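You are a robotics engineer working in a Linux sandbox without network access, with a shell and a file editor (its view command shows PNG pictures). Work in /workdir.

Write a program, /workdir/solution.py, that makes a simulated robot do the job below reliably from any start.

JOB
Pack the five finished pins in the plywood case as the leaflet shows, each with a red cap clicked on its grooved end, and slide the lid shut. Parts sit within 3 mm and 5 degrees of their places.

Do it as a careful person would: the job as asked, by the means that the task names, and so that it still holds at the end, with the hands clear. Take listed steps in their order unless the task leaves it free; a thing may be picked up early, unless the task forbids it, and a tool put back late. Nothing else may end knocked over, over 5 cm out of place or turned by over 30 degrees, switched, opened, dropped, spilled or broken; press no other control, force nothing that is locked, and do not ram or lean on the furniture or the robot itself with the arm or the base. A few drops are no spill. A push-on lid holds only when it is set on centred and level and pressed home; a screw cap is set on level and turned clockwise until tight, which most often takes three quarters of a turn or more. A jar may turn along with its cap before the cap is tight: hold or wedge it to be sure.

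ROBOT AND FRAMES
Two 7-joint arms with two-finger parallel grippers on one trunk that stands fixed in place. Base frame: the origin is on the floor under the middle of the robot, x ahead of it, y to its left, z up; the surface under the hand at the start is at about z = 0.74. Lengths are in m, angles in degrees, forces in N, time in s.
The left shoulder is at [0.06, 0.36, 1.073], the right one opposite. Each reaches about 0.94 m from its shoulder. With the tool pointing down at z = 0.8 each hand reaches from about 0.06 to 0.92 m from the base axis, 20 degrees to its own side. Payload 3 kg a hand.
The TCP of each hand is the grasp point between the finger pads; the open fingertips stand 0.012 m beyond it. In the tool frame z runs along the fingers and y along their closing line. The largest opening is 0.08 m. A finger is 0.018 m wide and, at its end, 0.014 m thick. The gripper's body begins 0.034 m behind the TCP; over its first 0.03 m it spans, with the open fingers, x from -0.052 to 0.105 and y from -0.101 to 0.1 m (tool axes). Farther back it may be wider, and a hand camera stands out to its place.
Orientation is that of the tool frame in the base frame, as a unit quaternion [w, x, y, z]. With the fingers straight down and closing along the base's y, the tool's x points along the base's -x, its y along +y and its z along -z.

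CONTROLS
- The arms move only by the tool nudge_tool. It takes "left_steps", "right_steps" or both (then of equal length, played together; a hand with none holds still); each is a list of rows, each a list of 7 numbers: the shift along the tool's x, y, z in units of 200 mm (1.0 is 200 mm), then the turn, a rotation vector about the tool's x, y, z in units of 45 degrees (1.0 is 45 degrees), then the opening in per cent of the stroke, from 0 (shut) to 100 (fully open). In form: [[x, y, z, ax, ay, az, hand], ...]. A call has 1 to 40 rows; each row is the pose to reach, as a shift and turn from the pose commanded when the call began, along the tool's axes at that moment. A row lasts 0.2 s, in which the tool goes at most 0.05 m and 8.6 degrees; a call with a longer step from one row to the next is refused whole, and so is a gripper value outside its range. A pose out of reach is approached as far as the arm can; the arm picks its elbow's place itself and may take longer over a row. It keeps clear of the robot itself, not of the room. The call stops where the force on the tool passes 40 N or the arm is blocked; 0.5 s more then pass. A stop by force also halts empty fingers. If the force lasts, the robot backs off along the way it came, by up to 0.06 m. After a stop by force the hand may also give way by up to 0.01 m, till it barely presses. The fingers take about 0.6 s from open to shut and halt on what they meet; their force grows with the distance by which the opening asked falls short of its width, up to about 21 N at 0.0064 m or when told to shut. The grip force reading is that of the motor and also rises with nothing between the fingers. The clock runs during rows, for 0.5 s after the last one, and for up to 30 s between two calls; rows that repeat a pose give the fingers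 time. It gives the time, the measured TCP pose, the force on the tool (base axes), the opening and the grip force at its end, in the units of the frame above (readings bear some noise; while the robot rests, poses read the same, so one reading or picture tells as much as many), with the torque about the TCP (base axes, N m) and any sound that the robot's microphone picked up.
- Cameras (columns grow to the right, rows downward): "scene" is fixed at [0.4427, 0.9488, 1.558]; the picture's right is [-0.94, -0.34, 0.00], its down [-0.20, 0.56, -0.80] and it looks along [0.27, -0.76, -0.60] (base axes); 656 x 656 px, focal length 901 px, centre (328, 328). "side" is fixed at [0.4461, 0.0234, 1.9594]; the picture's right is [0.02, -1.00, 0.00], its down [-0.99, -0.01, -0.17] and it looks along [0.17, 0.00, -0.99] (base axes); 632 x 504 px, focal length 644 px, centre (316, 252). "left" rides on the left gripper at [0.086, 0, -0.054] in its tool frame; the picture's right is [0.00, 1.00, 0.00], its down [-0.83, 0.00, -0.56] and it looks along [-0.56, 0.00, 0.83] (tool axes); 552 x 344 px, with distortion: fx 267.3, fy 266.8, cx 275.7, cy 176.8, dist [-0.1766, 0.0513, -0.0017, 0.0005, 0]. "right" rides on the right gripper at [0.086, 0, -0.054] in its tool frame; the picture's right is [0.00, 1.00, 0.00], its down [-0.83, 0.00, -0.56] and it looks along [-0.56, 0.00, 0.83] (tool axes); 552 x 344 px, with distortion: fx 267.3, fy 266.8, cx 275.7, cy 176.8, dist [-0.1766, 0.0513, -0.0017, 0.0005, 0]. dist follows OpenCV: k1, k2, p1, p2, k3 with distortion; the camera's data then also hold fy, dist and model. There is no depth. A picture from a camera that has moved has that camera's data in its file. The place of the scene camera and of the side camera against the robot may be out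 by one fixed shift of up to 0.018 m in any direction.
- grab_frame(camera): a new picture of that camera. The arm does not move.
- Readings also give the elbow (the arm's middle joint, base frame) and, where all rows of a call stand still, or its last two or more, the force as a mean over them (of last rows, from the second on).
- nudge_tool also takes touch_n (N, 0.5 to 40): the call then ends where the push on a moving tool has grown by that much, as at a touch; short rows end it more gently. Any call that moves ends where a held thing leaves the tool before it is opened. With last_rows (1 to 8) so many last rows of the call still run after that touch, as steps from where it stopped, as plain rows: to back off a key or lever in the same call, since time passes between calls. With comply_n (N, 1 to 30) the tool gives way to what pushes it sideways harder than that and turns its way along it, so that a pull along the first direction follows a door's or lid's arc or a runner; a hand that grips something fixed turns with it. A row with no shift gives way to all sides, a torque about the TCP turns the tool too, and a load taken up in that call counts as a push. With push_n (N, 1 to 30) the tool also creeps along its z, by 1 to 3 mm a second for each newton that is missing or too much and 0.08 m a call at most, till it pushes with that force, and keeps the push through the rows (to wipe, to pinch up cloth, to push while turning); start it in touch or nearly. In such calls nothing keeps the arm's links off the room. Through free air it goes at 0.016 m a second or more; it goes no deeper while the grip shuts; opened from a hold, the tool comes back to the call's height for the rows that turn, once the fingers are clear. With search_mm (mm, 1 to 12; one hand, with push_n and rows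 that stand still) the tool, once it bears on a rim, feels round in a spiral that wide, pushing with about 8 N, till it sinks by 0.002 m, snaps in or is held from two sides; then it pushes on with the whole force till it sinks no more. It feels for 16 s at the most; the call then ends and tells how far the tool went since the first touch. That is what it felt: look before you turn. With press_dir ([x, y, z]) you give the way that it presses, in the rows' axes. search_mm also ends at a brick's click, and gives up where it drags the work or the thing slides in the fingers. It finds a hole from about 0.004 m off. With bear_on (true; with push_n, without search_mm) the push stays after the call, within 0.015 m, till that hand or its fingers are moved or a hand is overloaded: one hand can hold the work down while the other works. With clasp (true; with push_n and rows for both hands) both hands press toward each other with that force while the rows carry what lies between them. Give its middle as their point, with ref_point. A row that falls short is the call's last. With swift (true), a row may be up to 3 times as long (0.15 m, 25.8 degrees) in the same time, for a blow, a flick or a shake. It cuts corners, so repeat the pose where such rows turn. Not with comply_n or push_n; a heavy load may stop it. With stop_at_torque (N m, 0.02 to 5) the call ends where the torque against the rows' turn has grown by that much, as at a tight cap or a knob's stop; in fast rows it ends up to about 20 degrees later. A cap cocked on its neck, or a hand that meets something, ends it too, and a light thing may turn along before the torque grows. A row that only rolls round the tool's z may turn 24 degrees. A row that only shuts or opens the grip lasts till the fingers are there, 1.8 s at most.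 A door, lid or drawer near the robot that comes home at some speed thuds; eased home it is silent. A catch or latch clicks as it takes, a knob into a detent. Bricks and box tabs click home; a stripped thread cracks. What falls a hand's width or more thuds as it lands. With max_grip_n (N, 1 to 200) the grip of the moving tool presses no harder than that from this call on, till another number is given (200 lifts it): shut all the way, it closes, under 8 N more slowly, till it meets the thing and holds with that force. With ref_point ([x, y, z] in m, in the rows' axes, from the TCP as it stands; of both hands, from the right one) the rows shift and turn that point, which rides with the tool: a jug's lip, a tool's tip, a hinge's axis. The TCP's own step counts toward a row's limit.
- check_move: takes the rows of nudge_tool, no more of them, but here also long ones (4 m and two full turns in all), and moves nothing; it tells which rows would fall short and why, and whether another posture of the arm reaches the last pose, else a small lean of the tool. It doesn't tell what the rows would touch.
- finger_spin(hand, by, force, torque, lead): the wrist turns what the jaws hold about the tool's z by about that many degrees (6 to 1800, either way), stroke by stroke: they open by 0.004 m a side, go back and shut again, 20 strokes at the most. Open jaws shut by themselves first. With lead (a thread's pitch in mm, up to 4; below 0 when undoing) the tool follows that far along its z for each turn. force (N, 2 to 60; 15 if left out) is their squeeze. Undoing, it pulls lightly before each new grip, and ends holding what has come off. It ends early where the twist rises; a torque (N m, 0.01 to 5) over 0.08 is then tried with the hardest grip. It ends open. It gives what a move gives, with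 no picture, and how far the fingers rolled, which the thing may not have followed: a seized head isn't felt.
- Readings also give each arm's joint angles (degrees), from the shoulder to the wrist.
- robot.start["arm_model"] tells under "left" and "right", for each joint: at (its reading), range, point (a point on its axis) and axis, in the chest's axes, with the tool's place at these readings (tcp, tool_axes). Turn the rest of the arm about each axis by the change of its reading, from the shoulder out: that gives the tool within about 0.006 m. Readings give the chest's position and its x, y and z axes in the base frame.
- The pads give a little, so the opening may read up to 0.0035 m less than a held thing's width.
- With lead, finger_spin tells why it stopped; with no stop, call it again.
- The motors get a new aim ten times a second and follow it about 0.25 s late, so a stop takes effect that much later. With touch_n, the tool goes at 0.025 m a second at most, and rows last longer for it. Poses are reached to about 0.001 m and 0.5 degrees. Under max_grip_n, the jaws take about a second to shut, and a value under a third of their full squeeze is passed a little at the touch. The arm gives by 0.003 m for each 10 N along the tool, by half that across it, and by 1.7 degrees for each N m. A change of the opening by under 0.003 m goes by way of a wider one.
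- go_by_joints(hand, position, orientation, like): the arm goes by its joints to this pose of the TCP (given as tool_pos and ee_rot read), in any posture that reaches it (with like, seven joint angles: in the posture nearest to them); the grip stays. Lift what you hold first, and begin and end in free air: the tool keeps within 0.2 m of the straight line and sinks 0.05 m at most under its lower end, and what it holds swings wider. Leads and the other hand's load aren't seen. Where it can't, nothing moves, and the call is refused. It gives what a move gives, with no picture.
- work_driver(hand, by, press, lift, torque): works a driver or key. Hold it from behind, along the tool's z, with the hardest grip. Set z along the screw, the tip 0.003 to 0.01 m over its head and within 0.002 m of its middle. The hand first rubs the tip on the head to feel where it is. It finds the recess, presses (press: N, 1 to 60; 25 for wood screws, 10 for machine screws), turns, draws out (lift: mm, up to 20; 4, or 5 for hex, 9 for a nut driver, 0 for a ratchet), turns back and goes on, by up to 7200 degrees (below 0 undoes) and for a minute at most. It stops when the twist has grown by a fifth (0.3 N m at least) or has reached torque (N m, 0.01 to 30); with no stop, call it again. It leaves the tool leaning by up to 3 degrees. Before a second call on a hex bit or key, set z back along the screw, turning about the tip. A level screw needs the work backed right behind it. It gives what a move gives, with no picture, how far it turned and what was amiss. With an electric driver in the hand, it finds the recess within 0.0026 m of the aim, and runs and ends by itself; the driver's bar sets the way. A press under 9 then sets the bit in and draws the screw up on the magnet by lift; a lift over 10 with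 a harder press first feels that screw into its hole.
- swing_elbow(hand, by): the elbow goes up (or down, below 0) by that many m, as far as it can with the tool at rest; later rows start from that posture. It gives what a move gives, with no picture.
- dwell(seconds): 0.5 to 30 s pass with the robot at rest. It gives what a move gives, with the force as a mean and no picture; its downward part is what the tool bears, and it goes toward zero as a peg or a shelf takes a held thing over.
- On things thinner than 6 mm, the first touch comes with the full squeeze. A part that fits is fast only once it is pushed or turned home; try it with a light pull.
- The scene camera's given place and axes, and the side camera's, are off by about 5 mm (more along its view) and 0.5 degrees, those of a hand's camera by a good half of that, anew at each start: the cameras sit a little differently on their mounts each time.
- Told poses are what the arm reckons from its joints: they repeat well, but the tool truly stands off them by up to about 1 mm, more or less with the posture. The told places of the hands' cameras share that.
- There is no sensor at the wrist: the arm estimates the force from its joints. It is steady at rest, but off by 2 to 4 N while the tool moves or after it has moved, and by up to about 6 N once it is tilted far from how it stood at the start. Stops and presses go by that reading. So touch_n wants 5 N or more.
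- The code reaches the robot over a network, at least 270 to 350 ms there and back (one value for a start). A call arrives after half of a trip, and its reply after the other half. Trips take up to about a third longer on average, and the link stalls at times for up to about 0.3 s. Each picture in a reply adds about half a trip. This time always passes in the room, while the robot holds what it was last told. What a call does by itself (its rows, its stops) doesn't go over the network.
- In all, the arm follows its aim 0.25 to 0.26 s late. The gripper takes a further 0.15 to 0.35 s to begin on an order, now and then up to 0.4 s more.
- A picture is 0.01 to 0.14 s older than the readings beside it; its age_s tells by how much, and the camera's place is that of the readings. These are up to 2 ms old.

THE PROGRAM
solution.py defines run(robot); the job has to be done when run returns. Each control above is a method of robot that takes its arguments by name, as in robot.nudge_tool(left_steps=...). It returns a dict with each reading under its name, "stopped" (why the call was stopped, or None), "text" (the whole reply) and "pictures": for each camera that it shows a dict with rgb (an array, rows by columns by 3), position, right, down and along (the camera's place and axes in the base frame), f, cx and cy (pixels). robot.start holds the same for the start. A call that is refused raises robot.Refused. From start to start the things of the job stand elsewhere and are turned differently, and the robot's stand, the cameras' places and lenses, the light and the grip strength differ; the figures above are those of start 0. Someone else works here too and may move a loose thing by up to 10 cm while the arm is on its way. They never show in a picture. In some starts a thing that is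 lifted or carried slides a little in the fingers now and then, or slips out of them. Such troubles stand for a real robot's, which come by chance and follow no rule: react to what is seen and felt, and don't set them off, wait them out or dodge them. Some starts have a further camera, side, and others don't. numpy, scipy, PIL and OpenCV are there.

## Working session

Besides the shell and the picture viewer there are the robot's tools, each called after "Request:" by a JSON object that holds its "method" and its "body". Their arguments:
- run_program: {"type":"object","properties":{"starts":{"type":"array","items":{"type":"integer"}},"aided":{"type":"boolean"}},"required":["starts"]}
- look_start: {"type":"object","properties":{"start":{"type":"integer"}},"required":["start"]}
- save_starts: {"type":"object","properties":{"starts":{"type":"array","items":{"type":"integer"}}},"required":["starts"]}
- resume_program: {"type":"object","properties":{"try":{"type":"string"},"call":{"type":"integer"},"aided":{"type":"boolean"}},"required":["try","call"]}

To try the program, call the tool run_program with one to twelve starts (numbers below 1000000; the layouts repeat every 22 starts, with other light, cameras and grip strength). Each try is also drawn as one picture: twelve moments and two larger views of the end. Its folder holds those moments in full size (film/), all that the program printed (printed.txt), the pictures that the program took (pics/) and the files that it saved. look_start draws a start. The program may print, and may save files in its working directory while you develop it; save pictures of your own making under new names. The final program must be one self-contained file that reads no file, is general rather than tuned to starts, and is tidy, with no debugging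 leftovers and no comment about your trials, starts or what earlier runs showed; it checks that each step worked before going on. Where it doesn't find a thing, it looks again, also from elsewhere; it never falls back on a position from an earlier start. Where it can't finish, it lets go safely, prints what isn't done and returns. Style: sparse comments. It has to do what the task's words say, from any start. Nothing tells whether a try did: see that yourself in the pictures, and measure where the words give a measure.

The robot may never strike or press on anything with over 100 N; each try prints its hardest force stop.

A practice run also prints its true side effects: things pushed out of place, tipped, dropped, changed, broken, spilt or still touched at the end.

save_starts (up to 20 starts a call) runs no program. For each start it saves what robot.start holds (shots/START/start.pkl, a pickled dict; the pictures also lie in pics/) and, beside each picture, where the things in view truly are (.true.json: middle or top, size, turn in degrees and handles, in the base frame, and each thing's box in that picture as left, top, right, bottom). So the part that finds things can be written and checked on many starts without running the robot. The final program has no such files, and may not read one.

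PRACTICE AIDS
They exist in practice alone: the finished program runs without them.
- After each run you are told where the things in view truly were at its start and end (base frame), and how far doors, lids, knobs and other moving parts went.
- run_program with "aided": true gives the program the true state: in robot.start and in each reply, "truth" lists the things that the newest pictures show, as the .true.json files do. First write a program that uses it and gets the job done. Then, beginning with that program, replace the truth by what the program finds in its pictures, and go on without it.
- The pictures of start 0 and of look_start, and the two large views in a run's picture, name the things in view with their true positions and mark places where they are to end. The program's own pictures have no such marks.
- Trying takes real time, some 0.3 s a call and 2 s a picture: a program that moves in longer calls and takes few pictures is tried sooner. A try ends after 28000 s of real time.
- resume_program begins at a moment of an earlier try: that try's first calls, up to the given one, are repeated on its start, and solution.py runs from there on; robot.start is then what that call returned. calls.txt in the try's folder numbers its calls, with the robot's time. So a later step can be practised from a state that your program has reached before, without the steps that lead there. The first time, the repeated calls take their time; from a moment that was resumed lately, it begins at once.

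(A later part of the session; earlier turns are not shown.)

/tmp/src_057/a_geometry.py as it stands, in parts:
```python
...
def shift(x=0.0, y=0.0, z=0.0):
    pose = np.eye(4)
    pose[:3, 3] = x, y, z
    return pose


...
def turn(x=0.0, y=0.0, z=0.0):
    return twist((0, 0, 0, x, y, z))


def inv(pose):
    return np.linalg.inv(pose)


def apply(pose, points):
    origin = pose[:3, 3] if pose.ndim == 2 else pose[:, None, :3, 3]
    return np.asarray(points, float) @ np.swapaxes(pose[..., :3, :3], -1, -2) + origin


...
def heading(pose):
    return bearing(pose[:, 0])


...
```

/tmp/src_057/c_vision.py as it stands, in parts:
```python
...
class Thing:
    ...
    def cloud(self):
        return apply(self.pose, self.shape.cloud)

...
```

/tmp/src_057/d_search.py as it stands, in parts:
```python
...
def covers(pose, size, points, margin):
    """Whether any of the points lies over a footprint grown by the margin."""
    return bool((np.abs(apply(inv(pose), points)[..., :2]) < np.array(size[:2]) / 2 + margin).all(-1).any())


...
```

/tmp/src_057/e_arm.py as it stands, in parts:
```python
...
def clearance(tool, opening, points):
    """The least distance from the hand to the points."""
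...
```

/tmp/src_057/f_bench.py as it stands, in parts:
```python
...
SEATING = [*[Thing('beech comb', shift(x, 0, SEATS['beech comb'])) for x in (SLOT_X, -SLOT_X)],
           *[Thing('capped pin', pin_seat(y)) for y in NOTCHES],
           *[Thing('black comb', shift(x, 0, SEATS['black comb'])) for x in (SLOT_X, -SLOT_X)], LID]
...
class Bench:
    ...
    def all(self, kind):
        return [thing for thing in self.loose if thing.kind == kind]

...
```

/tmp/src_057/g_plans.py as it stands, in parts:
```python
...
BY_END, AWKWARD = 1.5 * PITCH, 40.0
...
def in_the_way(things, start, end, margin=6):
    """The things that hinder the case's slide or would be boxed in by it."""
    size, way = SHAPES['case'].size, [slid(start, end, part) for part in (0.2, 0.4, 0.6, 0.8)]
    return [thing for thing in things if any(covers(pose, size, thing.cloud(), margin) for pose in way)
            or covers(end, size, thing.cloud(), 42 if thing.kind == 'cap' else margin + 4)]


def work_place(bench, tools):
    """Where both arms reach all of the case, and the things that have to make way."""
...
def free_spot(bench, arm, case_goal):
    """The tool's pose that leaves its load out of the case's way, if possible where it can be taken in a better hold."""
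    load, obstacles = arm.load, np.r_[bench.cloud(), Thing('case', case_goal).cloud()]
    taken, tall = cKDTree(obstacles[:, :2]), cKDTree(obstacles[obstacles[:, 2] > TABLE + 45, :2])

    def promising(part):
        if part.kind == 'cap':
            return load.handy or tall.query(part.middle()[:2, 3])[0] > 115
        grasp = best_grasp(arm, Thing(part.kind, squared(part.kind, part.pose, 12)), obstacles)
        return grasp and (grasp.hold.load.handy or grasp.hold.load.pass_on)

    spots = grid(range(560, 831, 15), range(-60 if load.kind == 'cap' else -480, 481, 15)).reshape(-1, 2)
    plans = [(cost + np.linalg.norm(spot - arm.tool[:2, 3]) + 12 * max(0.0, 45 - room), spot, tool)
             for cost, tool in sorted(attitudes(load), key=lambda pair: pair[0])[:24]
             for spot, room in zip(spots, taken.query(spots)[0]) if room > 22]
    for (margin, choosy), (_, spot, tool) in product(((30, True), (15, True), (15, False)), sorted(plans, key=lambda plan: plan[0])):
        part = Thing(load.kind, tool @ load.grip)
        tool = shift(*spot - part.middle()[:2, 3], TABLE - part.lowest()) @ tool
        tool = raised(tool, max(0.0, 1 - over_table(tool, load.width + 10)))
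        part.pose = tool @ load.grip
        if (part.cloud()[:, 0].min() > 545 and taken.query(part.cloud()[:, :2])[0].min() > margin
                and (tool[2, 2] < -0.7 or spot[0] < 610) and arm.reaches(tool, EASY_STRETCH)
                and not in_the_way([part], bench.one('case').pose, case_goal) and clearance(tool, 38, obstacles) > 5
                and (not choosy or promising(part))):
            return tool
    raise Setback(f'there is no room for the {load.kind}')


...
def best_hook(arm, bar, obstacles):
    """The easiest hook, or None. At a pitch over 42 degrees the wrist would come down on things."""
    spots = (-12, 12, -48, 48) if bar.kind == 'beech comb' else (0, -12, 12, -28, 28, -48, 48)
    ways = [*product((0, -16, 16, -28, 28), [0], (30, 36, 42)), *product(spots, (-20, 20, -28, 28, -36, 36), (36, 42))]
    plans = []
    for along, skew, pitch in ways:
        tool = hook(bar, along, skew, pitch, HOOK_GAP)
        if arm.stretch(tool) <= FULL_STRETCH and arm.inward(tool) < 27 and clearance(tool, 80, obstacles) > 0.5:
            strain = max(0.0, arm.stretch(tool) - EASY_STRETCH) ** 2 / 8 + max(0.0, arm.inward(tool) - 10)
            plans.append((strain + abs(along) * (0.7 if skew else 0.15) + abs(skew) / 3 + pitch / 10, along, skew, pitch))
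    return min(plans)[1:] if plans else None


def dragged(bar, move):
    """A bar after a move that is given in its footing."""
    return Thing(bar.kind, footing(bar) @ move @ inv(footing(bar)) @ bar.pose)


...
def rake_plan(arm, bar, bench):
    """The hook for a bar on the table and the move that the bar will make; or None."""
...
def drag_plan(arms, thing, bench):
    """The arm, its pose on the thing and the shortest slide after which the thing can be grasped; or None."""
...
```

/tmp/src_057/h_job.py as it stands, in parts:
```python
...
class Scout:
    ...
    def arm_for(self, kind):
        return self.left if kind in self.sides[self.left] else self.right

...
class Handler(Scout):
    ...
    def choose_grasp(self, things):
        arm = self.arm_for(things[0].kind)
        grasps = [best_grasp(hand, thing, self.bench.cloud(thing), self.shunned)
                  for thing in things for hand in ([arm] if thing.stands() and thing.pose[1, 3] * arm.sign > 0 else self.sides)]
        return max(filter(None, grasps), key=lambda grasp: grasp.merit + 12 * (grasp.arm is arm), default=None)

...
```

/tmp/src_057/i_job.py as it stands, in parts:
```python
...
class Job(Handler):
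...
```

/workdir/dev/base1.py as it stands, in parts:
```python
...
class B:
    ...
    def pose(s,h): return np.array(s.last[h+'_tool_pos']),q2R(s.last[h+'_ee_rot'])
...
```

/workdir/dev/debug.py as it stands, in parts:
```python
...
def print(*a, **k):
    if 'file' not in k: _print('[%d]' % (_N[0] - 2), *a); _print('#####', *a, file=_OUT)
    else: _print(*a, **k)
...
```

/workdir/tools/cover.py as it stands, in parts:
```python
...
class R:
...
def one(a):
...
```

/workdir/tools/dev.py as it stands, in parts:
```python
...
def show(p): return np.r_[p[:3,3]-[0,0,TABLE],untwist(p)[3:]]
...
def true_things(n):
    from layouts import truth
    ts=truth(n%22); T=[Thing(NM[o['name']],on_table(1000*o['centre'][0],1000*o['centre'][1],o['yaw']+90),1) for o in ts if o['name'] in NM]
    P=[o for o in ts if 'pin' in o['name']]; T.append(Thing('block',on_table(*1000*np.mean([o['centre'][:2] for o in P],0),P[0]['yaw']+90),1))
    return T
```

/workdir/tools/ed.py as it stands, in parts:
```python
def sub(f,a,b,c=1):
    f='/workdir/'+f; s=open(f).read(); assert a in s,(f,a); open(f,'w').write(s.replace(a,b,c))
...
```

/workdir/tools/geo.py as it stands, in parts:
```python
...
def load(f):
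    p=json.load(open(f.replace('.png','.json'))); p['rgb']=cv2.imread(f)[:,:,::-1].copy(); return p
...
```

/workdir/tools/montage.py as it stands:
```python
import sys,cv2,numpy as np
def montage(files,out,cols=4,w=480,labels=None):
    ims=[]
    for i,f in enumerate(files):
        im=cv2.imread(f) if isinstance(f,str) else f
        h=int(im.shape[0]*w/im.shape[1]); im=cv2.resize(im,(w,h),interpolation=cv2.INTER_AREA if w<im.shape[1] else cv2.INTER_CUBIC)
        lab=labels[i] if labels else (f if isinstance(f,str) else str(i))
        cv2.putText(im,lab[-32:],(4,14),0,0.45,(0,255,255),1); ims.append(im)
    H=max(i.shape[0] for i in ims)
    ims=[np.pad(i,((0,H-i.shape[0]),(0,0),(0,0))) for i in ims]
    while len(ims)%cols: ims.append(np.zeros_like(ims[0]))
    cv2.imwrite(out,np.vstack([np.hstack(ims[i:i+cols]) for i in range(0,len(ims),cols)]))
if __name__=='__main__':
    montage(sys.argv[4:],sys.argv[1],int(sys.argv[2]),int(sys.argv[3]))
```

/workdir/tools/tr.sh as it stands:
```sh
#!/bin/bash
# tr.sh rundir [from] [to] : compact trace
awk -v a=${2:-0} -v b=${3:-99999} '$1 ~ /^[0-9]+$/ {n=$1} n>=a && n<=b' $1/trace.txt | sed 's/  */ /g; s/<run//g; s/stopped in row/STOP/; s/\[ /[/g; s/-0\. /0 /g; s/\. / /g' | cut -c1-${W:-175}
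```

View /workdir/view/a.png

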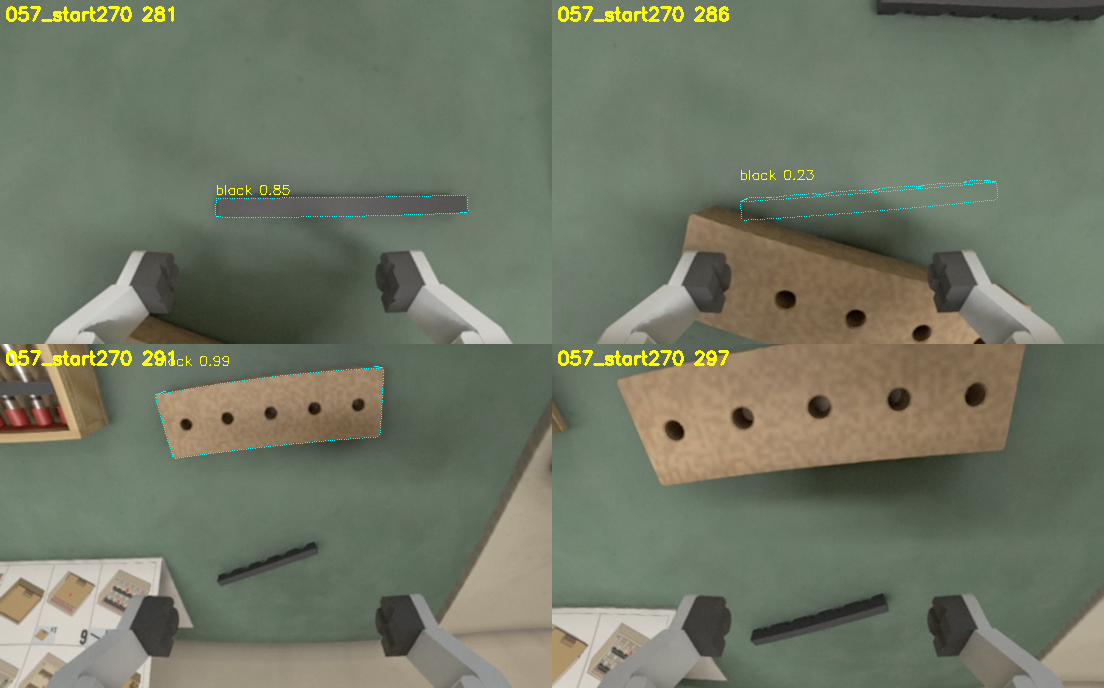

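```bash
cd /workdir && cat > /tmp/t_mv.py <<'EOF'
from dev import *
L=[('038_start103',249),('039_start225',70),('039_start230',20),('042_start238',22),('042_start239',44),('048_start246',32),('048_start248',265),('048_start249',51),('048_start253',204),('049_start258',139),('049_start260',22),('049_start261',66),('049_start262',22),('049_start264',22),('054_start280',22),('054_start283',36),('054_start290',55),('057_start269',55),('057_start274',106),('057_start276',22),('057_start278',128)]
for d,n in L:
    E=pickle.load(open('/workdir/runs/%s/log.pkl'%d,'rb'))
    k=[i for i,e in enumerate(E) if e['n']==n][0]; kind=E[k]['fits'][0][0]
    def P(e): return [np.r_[p[:2,3],heading(p)].round() for kk,p,s in e['state']['loose'] if kk==kind]
    a,b,c=P(E[k-1]),P(E[k]),P(E[k+1])
    new=[p for p in c if not any(np.abs(p-q)[:2].max()<6 for q in b)]
    old=[p for p in a if not any(np.abs(p-q)[:2].max()<6 for q in c)]
    print(d,kind,'was',old,'now',new,[ (y-x) for x in old for y in new])
EOF
./py /tmp/t_mv.py; sed -n 1,200p tools/cover.py
```

```text
038_start103 cap was [array([633., 120.,  -0.])] now [array([612., 196.,  -0.])] [array([-21.,  76.,   0.])]
039_start225 cap was [array([571., 192.,   0.])] now [array([650., 191.,  -0.])] [array([79., -1., -0.])]
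039_start230 case was [array([791., -31.,  -1.])] now [array([724., -28.,  -0.])] [array([-67.,   3.,   1.])]
042_start238 case was [array([777., -28.,  -9.])] now [] []
042_start239 beech comb was [array([ 789., -263.,    2.])] now [array([ 772., -330.,    2.])] [array([-17., -67.,   0.])]
048_start246 beech comb was [array([ 798., -232.,   -1.])] now [array([ 812., -134.,   -1.])] [array([14., 98.,  0.])]
048_start248 black comb was [array([919., 235.,  23.])] now [array([866., 236.,  24.])] [array([-53.,   1.,   1.])]
048_start249 beech comb was [array([ 888., -264.,   -2.])] now [array([ 851., -174.,  -30.])] [array([-37.,  90., -28.])]
048_start253 cap was [array([597.,  88.,   0.])] now [array([682., 115.,  -0.])] [array([85., 27., -0.])]
049_start258 cap was [array([614., 193.,   0.])] now [array([542., 179.,  -0.])] [array([-72., -14.,  -0.])]
049_start260 case was [array([777., -28.,  -9.])] now [] []
049_start261 beech comb was [array([ 918., -218.,    3.])] now [array([ 865., -270.,   -9.])] [array([-53., -52., -12.])]
049_start262 case was [array([752., -25., -20.])] now [array([662., -21., -21.])] [array([-90.,   4.,  -1.])]
049_start264 case was [array([792., -38.,  -6.])] now [array([734.,  33.,  -6.])] [array([-58.,  71.,   0.])]
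054_start280 case was [array([793., -29., -22.])] now [] []
054_start283 case was [array([763., -44.,   8.])] now [] []
054_start290 beech comb was [array([ 897., -233.,   29.])] now [array([ 788., -175.,    6.])] [array([-109.,   58.,  -23.])]
057_start269 beech comb was [array([ 888., -251.,   -2.])] now [array([ 826., -303.,    7.])] [array([-62., -52.,   9.])]
057_start274 cap was [array([554., 155.,   0.])] now [array([623., 109.,  -0.])] [array([ 69., -46.,  -0.])]
057_start276 case was [array([755., -26.,  -7.])] now [array([703.,  -9.,  -7.])] [array([-52.,  17.,   0.])]
057_start278 cap was [array([575.,  60.,   0.])] now [array([564.,   8.,   0.])] [array([-11., -52.,   0.])]
from dev import *
import types
class R:
    start=pickle.load(open('/workdir/shots/0/start.pkl','rb'))
def scene(n,kind,rng):
    job=Job(R()); b=job.bench; b.loose=true_things(n); case=b.one('case')
    goal,blockers=work_place(b,job.tools); case.pose=goal
    b.loose=[t for t in b.loose if t not in blockers or t.kind!='cap']
    k={'beech comb':rng.integers(0,2),'cap':rng.integers(2,7),'capped pin':rng.integers(2,7),'black comb':rng.integers(7,9),'lid':9}[kind]
    b.packed=SEATING[:k]; b.drawn=int(np.clip(k-2+(kind=='capped pin'),0,5))
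    for name,left in (('beech comb',max(0,2-k)),('black comb',min(2,9-k)),('cap',5-b.drawn)):
        L=sorted(b.all(name),key=lambda t:-t.pose[0,3]); src=L[min(len(L)-1,max(0,left-1))] if L else None
        if name==kind: origin=src.pose[:2,3]; left-=1
        for t in L[left:]: b.loose.remove(t)
    if kind=='capped pin': origin=b.hole(b.drawn-1)[:2,3]
    if kind=='lid': origin=b.one('lid').pose[:2,3]; b.loose.remove(b.one('lid'))
    end=b.hole(b.drawn)[:2,3] if kind=='cap' else (case.pose@SEATING[k].pose@SEATING[k].shape.middle)[:2,3]
    return job,origin,end
def H(b,xy):
    z=np.full(len(xy),TABLE)
    for t in b.around():
        for s in t.shape.planes:
            P=s@inv(t.pose); c=P[:,2]; v=-(xy@P[:,:2].T+P[:,3])
            up=(v[:,c>1e-6]/c[c>1e-6]).min(1); lo=(v[:,c<-1e-6]/c[c<-1e-6]).max(1); ok=(v[:,np.abs(c)<=1e-6]>=0).all(1)&(up>=lo)
            z=np.where(ok,np.maximum(z,up),z)
    return z
def drop(b,kind,origin,end,rng):
    shape=SHAPES[kind]
    while True:
        t=min(1,rng.uniform(0,1.3)); near=t==1 and kind!='cap'
        xy=origin+t*(end-origin)+rng.normal(0,{'cap':60}.get(kind,12 if near else 35),2)
        base=heading(b.one('case').pose)+(0 if kind=='capped pin' else 90)
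        yaw=base+rng.normal(0,12) if near else rng.uniform(0,360) if kind!='beech comb' else base+rng.normal(0,30)
        side=rng.choice([0,90,-90,180],p=[.3,.3,.3,.1]); L=9 if kind=='cap' else 76 if kind=='capped pin' else 84
        w,h=(17,17) if kind=='cap' else (12,12) if kind=='capped pin' else shape.size[[2,0] if side%180 else [0,2]]
        d=turn(z=yaw)[:2,0]; n=turn(z=yaw)[:2,1]; s=np.linspace(-L,L,57)
        z=np.max([H(b,xy+s[:,None]*d+u*n) for u in(-w/2,0,w/2)],0)
        if kind=='capped pin': z[-7:]+=2.5
        if z.max()>TABLE+70 or not over_the_table(np.r_[xy,0],-20) or (xy+s[:,None]*d)[:,0].max()>945: continue
        slopes=np.linspace(-1,1,401); c=(z[None]-slopes[:,None]*s).max(1); k=np.argmin(c+1e-6*np.abs(slopes)); a=np.degrees(np.arctan(slopes[k]))
        if abs(a)>(3 if kind=='cap' else 40): continue
        F=shift(*xy,c[k]+h/2/np.cos(np.radians(a)))@turn(z=yaw)@turn(y=-a)
        if kind=='cap': P=F@turn(y=[0,90,90,180][[0,90,-90,180].index(side)])
        elif kind=='capped pin': P=F@turn(y=90)
        else: P=F@turn(z=-90)@turn(y=side)
        return Thing(kind,squared(kind,P@inv(shape.middle)))
def where(b,t):
    on=[o.kind for o in b.loose if o is not t and o.kind in('case','block','lid') and covers(o.pose,o.shape.size,t.cloud(),0)]
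    return '+'.join(on) or 'table'
def one(a):
    kind,seed=a; rng=np.random.default_rng(seed); job,o,e=scene(seed%22,kind,rng); b=job.bench
    t=drop(b,kind,o,e,rng); b.loose.append(t); t0=time.time(); w=where(b,t)
    b.leaflet=pickle.load(open('/tmp/leaf_%d.pkl'%(seed%22),'rb'))
    res=judge(job,b,t)
    if res=='FAIL' and kind in('cap','capped pin'):
        b.drawn=4 if kind=='cap' else 5; b.loose=[x for x in b.loose if x.kind!='cap' or x is t]
        res=judge(job,b,t); res=res if res.isupper() else 'later+'+res
    return kind,seed,w,res,time.time()-t0,b,t
def judge(job,b,t,depth=0):
    g=job.choose_grasp([t])
    if g and not (g.hold.cost>AWKWARD and rake_plan(job.left if t.middle()[1,3]>0 else job.right,t,b)):
        res='handy' if g.hold.load.handy else 'pass' if g.hold.load.pass_on else 'regrasp'
        if res=='regrasp':
            if g.hold.load.width==18: res='ends'
            b.loose.remove(t); g.arm.load=g.hold.load; g.arm.tool=t.pose@g.hold.tool
            try:
                tool=free_spot(b,g.arm,b.one('case').pose); p=Thing(t.kind,squared(t.kind,tool@g.arm.load.grip,12))
                if t.kind!='cap':
                    b.loose.append(p); g2=job.choose_grasp([p])
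                    if not(g2 and (g2.hold.load.handy or g2.hold.load.pass_on)): res='LOOP'
                elif not p.stands(): res+='2'
            except Setback: res='NOSPOT'
    else:
        arm=job.left if t.middle()[1,3]>0 else job.right
        if rake_plan(arm,t,b): return 'rake'
        goal=place_apart(job.right,t,b) if depth<3 else None
        if goal is not None:
            b.one('case').pose=goal; res=judge(job,b,t,depth+1); return res if res.isupper() else 'room+'+res
        res='drag' if drag_plan(list(job.sides),t,b) else 'FAIL'
    return res
def picture(b,t,text):
    im=np.full((330,420,3),255,np.uint8); px=lambda p:np.c_[210-p[:,1]*0.55,330-(p[:,0]-500)*0.7*0.55/0.7*1.2].astype(np.int32)
    px=lambda p:np.c_[230-p[:,1]*0.6,320-(p[:,0]-500)*0.6].astype(np.int32)
    for o in [x for x in b.around(t)]+[t]:
        cv2.polylines(im,[cv2.convexHull(px(apply(o.pose,o.shape.hull)))],True,(0,0,255) if o is t else (90,90,90),2 if o is t else 1)
    cv2.putText(im,text,(4,14),0,0.45,(0,0,0),1); return im
if __name__=='__main__':
    from multiprocessing import Pool
    N=int(sys.argv[1]); kinds=[k for k in ('beech comb','cap','capped pin','black comb') if len(sys.argv)<3 or k.split()[0] in sys.argv[2:]]
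    with Pool(2) as p: Rs=p.map(one,[(k,s) for k in kinds for s in range(N)],1)
    for k in kinds:
        print(k,dict(Counter(r[3] for r in Rs if r[0]==k)),'bad:',dict(Counter(r[2] for r in Rs if r[0]==k and r[3].isupper())),'max %.0fs'%max(r[4] for r in Rs if r[0]==k))
    bad=[picture(r[5],r[6],'%s %d %s z%.0f t%.0f s%.0f'%(r[0][:6],r[1],r[3],r[6].middle()[2,3]-TABLE,np.degrees(np.arcsin(r[6].pose[2,2 if 'cap' in r[0] else 1])),np.degrees(np.arccos(r[6].pose[2,2])))) for r in Rs if r[3].isupper()]
    if bad: tile(bad[:20],'/workdir/view/a.png',5)
```

```bash
cd /workdir && cat > tools/moved.py <<'EOF'
# far combs shifted by 50..100 mm: which can still be got?
from cover import *
def case(seed):
    rng=np.random.default_rng(seed); n=seed%22; kind=('beech comb','black comb')[seed//22%2]
    job=Job(R()); b=job.bench; b.loose=true_things(n); c=b.one('case')
    goal,blockers=work_place(b,job.tools); c.pose=goal
    b.loose=[t for t in b.loose if t not in blockers or t.kind!='cap']
    b.leaflet=pickle.load(open('/tmp/leaf_%d.pkl'%n,'rb'))
    k=1 if kind=='beech comb' else 8
    b.packed=SEATING[:k]; b.drawn=0 if k==1 else 5
    near,far=sorted(b.all(kind),key=lambda t:t.pose[0,3]); b.loose.remove(near)
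    if k==8: b.loose=[t for t in b.loose if t.kind not in('cap','beech comb')]
    for _ in range(200):
        a=rng.uniform(0,360); p=shift(*rng.uniform(50,100)*turn(z=a)[:3,0])@far.pose
        if not covers(p,(12,169),b.cloud(far),8): break
    far.pose=p
    arm=job.arm_for(kind); steps=[]
    for _ in range(6):
        g=job.choose_grasp([far])
        if g and g.hold.cost<=AWKWARD: return kind,p,'ok',steps
        plan=rake_plan(arm,far,b)
        if not plan: return kind,p,'awk' if g else 'drag' if drag_plan(list(job.sides),far,b) else 'FAIL',steps
        steps.append(plan[:3]); far.pose=dragged(far,plan[3]).pose
    return kind,p,'LOOP',steps
if __name__=='__main__':
    from multiprocessing import Pool
    with Pool(2) as P: Rs=P.map(case,range(int(sys.argv[1])),1)
    print(Counter((r[0],r[2]) for r in Rs))
    for kind,p,res,steps in sorted(Rs,key=lambda r:r[1][0,3]):
        if p[0,3]>925 or res!='ok': print(kind[:5],show(p)[[0,1,5]].round(),'near end %.0f'%min(np.hypot(*(apply(p,(0,s,0))[:2]-[60,360*np.sign(p[1,3])])) for s in(-84,84)),res,steps)
EOF
time ./py tools/moved.py 132
```

```text
Counter({('beech comb', 'ok'): 55, ('black comb', 'ok'): 46, ('black comb', 'FAIL'): 19, ('beech comb', 'FAIL'): 6, ('beech comb', 'awk'): 3, ('beech comb', 'drag'): 2, ('black comb', 'awk'): 1})
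beech [ 834. -194.    1.] near end 780 drag []
beech [ 845. -155.   15.] near end 816 drag []
black [916. 142.  10.] near end 853 awk [(48, 20, 42), (28, -36, 42), (28, -36, 42), (48, -28, 36)]
beech [ 925. -340.  -16.] near end 844 ok [(-28, 0, 42)]
black [926. 179.   0.] near end 871 ok [(28, 20, 42), (28, 0, 42)]
black [927. 130. -11.] near end 895 FAIL []
beech [ 929. -247.   -8.] near end 858 ok [(-12, -20, 42), (0, 0, 42)]
beech [ 930. -337.   11.] near end 860 ok [(12, -36, 42), (0, 0, 36)]
black [933. 237.   4.] near end 868 ok [(12, 20, 42), (16, 0, 42)]
beech [ 935. -168.   -5.] near end 875 awk [(-48, -20, 42), (-48, -20, 42), (-48, 28, 42), (-48, 36, 42)]
black [936. 131.   3.] near end 884 FAIL []
black [937. 280. -11.] near end 876 ok [(0, 36, 42), (0, 0, 42)]
beech [ 938. -322.  -22.] near end 847 ok [(-12, -20, 42), (-16, 0, 42)]
black [938. 227.  -1.] near end 881 FAIL []
black [938. 221.   1.] near end 879 FAIL []
beech [ 943. -357.    3.] near end 883 ok [(12, -28, 42), (16, 0, 42)]
black [945. 161.   9.] near end 879 FAIL []
black [945. 190.  23.] near end 858 FAIL []
beech [ 946. -311.    3.] near end 891 FAIL []
beech [ 947. -241.  -22.] near end 857 awk [(-48, -20, 42), (-48, 36, 42), (-48, 36, 42)]
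beech [ 947. -285.  -22.] near end 856 awk [(-48, -20, 42), (-48, -20, 42), (-48, 36, 42)]
beech [ 949. -286.   -2.] near end 886 FAIL []
black [952. 230. -25.] near end 881 FAIL []
black [963. 316.  23.] near end 871 FAIL []
black [964. 263.   7.] near end 894 FAIL []
beech [ 965. -320.   13.] near end 895 FAIL []
beech [ 966. -258.   -2.] near end 903 FAIL []
beech [ 969. -260.   29.] near end 885 FAIL []
black [969. 199.   2.] near end 909 FAIL []
black [971. 148.   2.] near end 917 FAIL []
beech [ 974. -194.   13.] near end 929 FAIL []
black [975. 157.  23.] near end 891 FAIL []
black [976. 225.   9.] near end 904 FAIL []
black [977. 234.  -1.] near end 920 FAIL []
black [979. 307.   2.] near end 917 FAIL []
black [985. 159. -15.] near end 946 FAIL []
black [992. 297. -22.] near end 911 FAIL []
black [1008.  240.   -4.] near end 954 FAIL []
black [1012.  245.   -4.] near end 958 FAIL []
real	1m49.800s
user	3m24.643s
sys	0m11.238s
```

```bash
cd /workdir; W=135 tools/tr.sh runs/057_start278 20 140 | grep  'fit confirm\|####\|put_down<e\|slide_case<b\|SNAP' | grep -v 'grasp<slide\|let_go' | head -40; echo; W=170 tools/tr.sh runs/057_start279 216 250 | grep -v 'LOOK\|look_round' | head -40
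```

```text
 SNAP 22 beech comb 0
 fit confirm<grasp<take cap [626.9 55 0 0 0 0 ] d [1.4 0.3 0 0 0 0 ] 0.99 
 31 69.1 l put_down<empty_hands<bring_case [575.4 60.4 16.8] yaw -29.9 [0 -0.1] w 16.1 F [1.3 0.7 2.3] q 10 41 19 114 -26 29 17 
 fit confirm<grasp<take cap [574.9 60.6 0 0 0 0 ] d [-0.1 0.6 0 0 0 0 ] 0.99 
 41 87.7 l put_down<empty_hands<bring_case [575.1 60.1 17.3] yaw -30.0 [0.1 -0.1] w 16.3 F [-0.5 -1 2.2] q 10 41 19 114 -26 29 18 
 fit confirm<grasp<take cap [576 59.4 0 0 0 0 ] d [1 -0.6 0 0 0 0 ] 0.99 
 51 106.8 l put_down<empty_hands<bring_case [575.5 59.6 17.1] yaw -30.3 [-0.1 -0.1] w 16.0 F [0.5 -0.6 2.4] q 10 41 19 114 -26 29 17 ST
 fit confirm<grasp<take cap [574.9 59.7 0 0 0 0 ] d [-0.1 -0.3 0 0 0 0 ] 0.99 
 61 125.6 l put_down<empty_hands<bring_case [574.9 59.8 16.7] yaw -30.0 [0.1 -0.1] w 16.1 F [-0.2 -0.5 4.4] q 10 41 19 114 -26 30 18 
 fit confirm<grasp<take cap [575.8 59.7 0 0 0 0 ] d [0.8 -0.3 0 0 0 0 ] 0.99 
 71 144.9 l put_down<empty_hands<bring_case [574.9 59.8 17.1] yaw -30.0 [0.3 -0.2] w 16.3 F [-1.4 0.7 3.5] q 10 41 19 114 -26 30 18 
 fit confirm<grasp<take cap [574.8 60.1 0 0 0 0 ] d [-0.2 0.1 0 0 0 0 ] 0.99 
 81 163.8 l put_down<empty_hands<bring_case [576.3 60.3 17.9] yaw -30.2 [-0.1 -0.6] w 15.8 F [-1.3 -2 3.5] q 10 40 19 114 -26 29 17 
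 fit confirm<grasp<take cap [575.5 59.9 0 0 0 0 ] d [0.5 -0.1 0 0 0 0 ] 0.99 
 91 183.3 l put_down<empty_hands<bring_case [575.4 60.7 17.3] yaw -30.4 [0.1 0.2] w 16.1 F [0 -0.8 1.6] q 10 41 19 114 -25 30 16 
 fit confirm<grasp<take cap [575.1 61.1 0 0 0 0 ] d [0.1 1.1 0 0 0 0 ] 0.99 
101 201.8 l put_down<empty_hands<bring_case [574.9 59.9 17.1] yaw -30.3 [0.1 0.1] w 16.3 F [-0.3 -1.8 0.9] q 10 41 19 114 -25 30 17 
 fit confirm<grasp<take cap [575.3 59.9 0 0 0 0 ] d [0.3 -0.1 0 0 0 0 ] 0.99 
111 220.5 l put_down<empty_hands<bring_case [575.6 59.1 17 ] yaw -30.1 [0.2 -0.1] w 16.0 F [0.4 -0.9 0.8] q 10 41 20 114 -26 30 18 
 fit confirm<grasp<take cap [574.9 59.7 0 0 0 0 ] d [-0.1 -0.3 0 0 0 0 ] 0.99 
121 239.6 l put_down<empty_hands<bring_case [575.1 59.6 16.8] yaw -30.1 [0 -0.1] w 16.3 F [-0.9 -2.1 3.1] q 10 41 19 114 -26 30 18 
##### Setback: the case does not stay within reach.
 SNAP 126 beech comb 0
 fit confirm<grasp<take cap [573.9 59.1 0 0 0 0 ] d [-1.1 -0.9 0 0 0 0 ] 0.12 
 fit confirm<grasp<take cap [563.8 8.3 0 0 0 0 ] d [0.1 0.5 0 0 0 0 ] 0.99 
136 266.7 l put_down<empty_hands<bring_case [559.6 29.5 16.6] yaw -30.1 [-0.1 0.1] w 16.3 F [-0.5 -0.8 1.6] q 12 41 20 113 -27 30 21 

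216 463.4 l travel<go<grasp [622.4 126.3 65.4] yaw -44.8 [-8.5 -8.7] w 38.1 F [0.2 -0.5 0.6] q 14 32 8 121 2 16 -26 
 fit confirm<grasp<take cap [632.4 117.4 0 0 0 0 ] d [1.1 0.1 0 0 0 0 ] 1.00 
218 465.4 l grasp<take<tackle [627.6 122.1 43.9] yaw -44.8 [-8.5 -8.7] w 38.1 F [-0.2 0.3 1.1] q 14 36 8 119 1 14 -26 
219 467.4 l grasp<take<tackle [631 119.2 17 ] yaw -45.3 [-8.5 -8.4] w 38.1 F [1.1 1.4 1.3] q 14 40 8 117 1 12 -26 
220 468.9 l set_jaws<close_on<grasp [630.9 119.2 17 ] yaw -45.3 [-8.5 -8.4] w 16.0 F [0.8 1.3 1.4] q 14 40 8 117 1 12 -26 
221 470.6 l lift<take<tackle [630.4 118.6 57.2] yaw -45.3 [-8.5 -8.4] w 16.0 F [0 -0.5 0 ] q 15 34 7 119 3 16 -28 
222 473.7 l travel<go<hover [702.9 137.1 199 ] yaw -20.9 [-4.2 -11.1] w 16.0 F [0.5 0.7 -0.9] q 18 26 1 106 0 36 -2 
 fit check_load<hover<cap_pin cap [703.6 137.2 181.1 0.2 0.1 24.2] d [0.8 0.3 0.9 -0.1 0 0 ] 0.99 
 fit confirm<hover<cap_pin block [713 227 0 0 0 -6.] d [0 0.5 0 0 0 0 ] 0.97 
 fit cap_pin<pack_pin pin [703.5 136.9 8 0.2 0.6 -6 ] d [-0.1 -0.6 0 0.2 0.6 0 ] 0.94 
224 476.0 l cap_pin<pack_pin [704.2 136.7 180.4] yaw -20.9 [-4.5 -11.3] w 16.0 F [1.7 -0.6 1.1] q 18 28 1 106 0 34 -2 
225 477.4 l settle<cap_pin<pack_pin [704.3 136.8 180.6] yaw -21.2 [-4.3 -11.1] w 16.0 F [-0.4 -1.1 1.2] q 18 28 1 106 0 34 -2 
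226 478.9 l settle<cap_pin<pack_pin [703.5 136.4 180.6] yaw -21.2 [-4.3 -11.1] w 16.0 F [1.5 -0.6 0.6] q 18 28 1 106 0 34 -2 
227 480.4 l settle<cap_pin<pack_pin [704.8 136.2 181.5] yaw -20.9 [-4.5 -11.3] w 16.0 F [1.3 -1.2 -0.1] q 18 28 1 106 0 34 -2 
228 481.8 l settle<cap_pin<pack_pin [704.2 136.5 181.1] yaw -20.9 [-4.5 -11.3] w 16.0 F [2.1 1.8 -0.6] q 18 28 1 106 0 34 -2 
229 483.8 l cap_pin<pack_pin [704.6 136.6 169 ] yaw -20.9 [-4.2 -11.3] w 16.0 F [1.3 -0.4 1.9] q 18 29 1 106 0 32 -2 STOP 5 (left hand): the force on the tool changed by 
##### Setback: the cap did not click.
230 485.5 l lift<draw_back [703.6 136.4 208.8] yaw -20.9 [-4.2 -11.1] w 16.0 F [0.8 0.8 0.7] q 18 25 1 106 0 37 -2 
231 486.9 l rise<draw_back [703.9 136.2 225.1] yaw -20.9 [-4.2 -11.3] w 16.0 F [1.2 0.3 -0.9] q 18 24 1 105 0 39 -2 
232 490.5 l travel<go<put_down [618.5 136.9 37.5] yaw -60.1 [-10.4 -5.8] w 16.0 F [1.4 2.3 -0.3] q 10 36 11 120 5 16 -47 
233 492.9 l put_down<empty_hands [620.5 135.1 20 ] yaw -60.0 [-10.4 -5.8] w 16.0 F [0.8 0.9 1.3] q 10 38 11 119 5 14 -47 STOP 6 (left hand): the force on the tool changed
234 494.6 l set_jaws<let_go<put_down [620.2 135 19.9] yaw -60.0 [-10.4 -5.8] w 25.8 F [0.2 -0.5 0.5] q 10 38 11 119 5 14 -47 
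235 496.4 l let_go<put_down<empty_hands [615.1 142.4 59.2] yaw -60.0 [-10.4 -5.8] w 25.8 F [0.4 1 -0.8] q 8 32 12 122 5 17 -47 
 SNAP 235 capped pin 6
236 500.5 l travel<go<grasp [609.7 141.4 65 ] yaw -29.9 [-5.9 -10.6] w 37.7 F [1.2 0.8 0.3] q 15 30 6 126 -4 12 -6 
 fit confirm<grasp<take cap [622.9 127.5 0 0 0 0 ] d [2.8 -7.5 0 0 0 0 ] 0.69 
 fit find<confirm<grasp cap [622.9 127.5 0 0 0 0 ] d [0.9 -1.5 0 0 0 0 ] 0.69 
##### Setback: the cap is not where it was.
238 502.1 l set_jaws<let_go<draw_back [609.8 141.5 65.1] yaw -29.9 [-5.9 -10.6] w 37.7 F [0.8 0.4 0 ] q 15 30 6 126 -4 12 -6 
239 503.8 l let_go<draw_back [604.4 144.5 94.7] yaw -29.9 [-5.9 -10.5] w 37.7 F [0.4 0.1 -1.5] q 14 25 6 128 -3 15 -7 
240 505.9 l rise<draw_back [604 144.7 225.1] yaw -29.9 [-5.9 -10.6] w 37.7 F [-0.6 0.6 -0.6] q 12 10 9 127 0 31 -9 
 SNAP 240 hunt cap
 STRAY cap [620 135 770.] found 1s
 fit hunt<account cap [627.9 121 7.5 -47.3 -80.4 -47.5] d [0 0 0 0 0 0.] 0.97 
```

```bash
cd /workdir && cat > /tmp/t_278.py <<'EOF'
from dev import *
class R:
    start=pickle.load(open('/workdir/shots/0/start.pkl','rb'))
E=pickle.load(open('/workdir/runs/057_start278/log.pkl','rb'))
job=Job(R()); b=job.bench
for e in E:
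    if 22<e['n']<60 and 'grasp' in e['where']:
        s=e['state']; b.loose=[Thing(*t) for t in s['loose']]; b.leaflet=s['leaflet']
        goal,bl=work_place(b,job.tools); print(e['n'],show(b.one('case').pose),show(goal),[show(t.pose)[:2] for t in bl],[ (np.abs(apply(inv(goal),t.cloud()))[:,:2]-[88,95]).max(1).min() for t in bl])
EOF
./py /tmp/t_278.py; for d in runs/0{38,39,42,48,49,54,57}_*; do grep -h 'l cap_pin<pack_pin' $d/trace.txt | grep -v 'z' | awk -v d=$(basename $d) '{gsub(/[\[\]]/," "); if (($10*$10+$11*$11)>25 && $7<176) print d,$1,$7,$9,$10,$11,($0~/snap/?"snap":"NO")}'; done; grep -c 'did not click' runs/0{38,39,42,48,49,54,57}_*/printed.txt | grep -v ':0'
```

```text
25 [780.63 -20.82   0.01   0.     0.   -27.85] [700.   0.   0.   0.   0. -24.] [array([625.59,  54.76])] [np.float64(-6.988640708533694)]
35 [780.63 -20.82   0.01   0.     0.   -27.85] [700.   0.   0.   0.   0. -24.] [array([575.,  60.])] [np.float64(41.35540608484422)]
45 [780.63 -20.82   0.01   0.     0.   -27.85] [700.   0.   0.   0.   0. -24.] [array([575.,  60.])] [np.float64(41.35540608484422)]
55 [780.63 -20.82   0.01   0.     0.   -27.85] [700.   0.   0.   0.   0. -24.] [array([575.,  60.])] [np.float64(41.35540608484422)]
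039_start222 235 159.6 -22.5 -4.7 -11.1 snap
039_start224 299 159.5 -35.0 -7. -10.1 snap
042_start232 229 159.9 -20.0 -4.1 -11.3 snap
042_start235 229 160.4 -21.2 -4.4 -11.5 snap
048_start244 222 159.8 -22.3 -4.9 -11.4 snap
048_start246 289 160. -34.8 -6.7 -9.9 snap
048_start253 216 160.2 -3.9 0.9 11.9 snap
048_start254 230 159.4 -20.4 -4.1 -11.4 snap
049_start257 265 160. -20.6 -4.5 -11.1 snap
049_start266 213 159.2 -22.4 -4.3 -10.9 snap
054_start288 221 159.5 -22.7 -4.7 -11.2 snap
054_start290 238 160.5 -34.6 -7. -10. snap
057_start276 223 159.8 -20.3 -4. -11.4 snap
057_start279 229 169. -20.9 -4.2 -11.3 NO
runs/039_start222/printed.txt:1
runs/042_start236/printed.txt:1
runs/057_start279/printed.txt:1
```

```bash
cd /workdir && ./py - <<'EOF'
from ed import *
f='src/g_plans.py'
sub(f,"or covers(end, size, thing.cloud(), 42 if thing.kind == 'cap' else margin + 4)]","or covers(end, size, thing.cloud(), margin + (36 if thing.kind == 'cap' else 4))]")
sub(f,"and not in_the_way([part], bench.one('case').pose, case_goal) and clearance(tool, 38, obstacles) > 5","and not in_the_way([part], bench.one('case').pose, case_goal, 12) and clearance(tool, 38, obstacles) > 5")
sub(f,"spots = (-12, 12, -48, 48) if bar.kind == 'beech comb' else (0, -12, 12, -28, 28, -48, 48)","spots = (-12, 12, -48, 48, -78, 78) if bar.kind == 'beech comb' else (0, -12, 12, -28, 28, -48, 48, -64, 64, -76, 76)")
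EOF
time ./py tools/moved.py 132 | awk 'NR==1 || /FAIL|awk|LOOP|drag|7[68],|64,/' | cut -c1-190
```

```text
Counter({('beech comb', 'ok'): 55, ('black comb', 'ok'): 48, ('black comb', 'FAIL'): 14, ('beech comb', 'FAIL'): 6, ('black comb', 'awk'): 4, ('beech comb', 'awk'): 3, ('beech comb', 'drag')
beech [ 834. -194.    1.] near end 780 drag []
beech [ 845. -155.   15.] near end 816 drag []
black [916. 142.  10.] near end 853 awk [(48, 20, 42), (28, -36, 42), (28, -36, 42), (76, 20, 36)]
black [927. 130. -11.] near end 895 FAIL []
beech [ 935. -168.   -5.] near end 875 awk [(-78, -20, 42), (-48, -20, 42), (-48, 36, 42), (-48, 36, 42)]
black [936. 131.   3.] near end 884 FAIL []
black [938. 227.  -1.] near end 881 ok [(64, 28, 42), (28, 20, 42), (28, 0, 42)]
black [938. 221.   1.] near end 879 ok [(64, 20, 42), (28, 20, 42), (28, 0, 42)]
black [945. 161.   9.] near end 879 awk [(76, 20, 42), (76, 20, 42), (64, -36, 42), (76, -36, 42)]
black [945. 190.  23.] near end 858 awk [(76, 20, 42), (64, -36, 42), (64, -36, 42)]
beech [ 946. -311.    3.] near end 891 FAIL []
beech [ 947. -241.  -22.] near end 857 awk [(-48, -20, 42), (-48, 36, 42), (-48, 36, 42), (-78, 36, 42)]
beech [ 947. -285.  -22.] near end 856 awk [(-48, -20, 42), (-48, -20, 42), (-48, 36, 42), (-78, 36, 36)]
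beech [ 949. -286.   -2.] near end 886 FAIL []
black [952. 230. -25.] near end 881 FAIL []
black [963. 316.  23.] near end 871 awk [(76, 20, 42), (76, 20, 42), (64, -36, 42), (76, -36, 42)]
black [964. 263.   7.] near end 894 FAIL []
beech [ 965. -320.   13.] near end 895 FAIL []
beech [ 966. -258.   -2.] near end 903 FAIL []
beech [ 969. -260.   29.] near end 885 FAIL []
black [969. 199.   2.] near end 909 FAIL []
black [971. 148.   2.] near end 917 FAIL []
beech [ 974. -194.   13.] near end 929 FAIL []
black [975. 157.  23.] near end 891 FAIL []
black [976. 225.   9.] near end 904 FAIL []
black [977. 234.  -1.] near end 920 FAIL []
black [979. 307.   2.] near end 917 FAIL []
black [985. 159. -15.] near end 946 FAIL []
black [992. 297. -22.] near end 911 FAIL []
black [1008.  240.   -4.] near end 954 FAIL []
black [1012.  245.   -4.] near end 958 FAIL []
real	1m31.742s
user	2m51.878s
sys	0m8.099s
```

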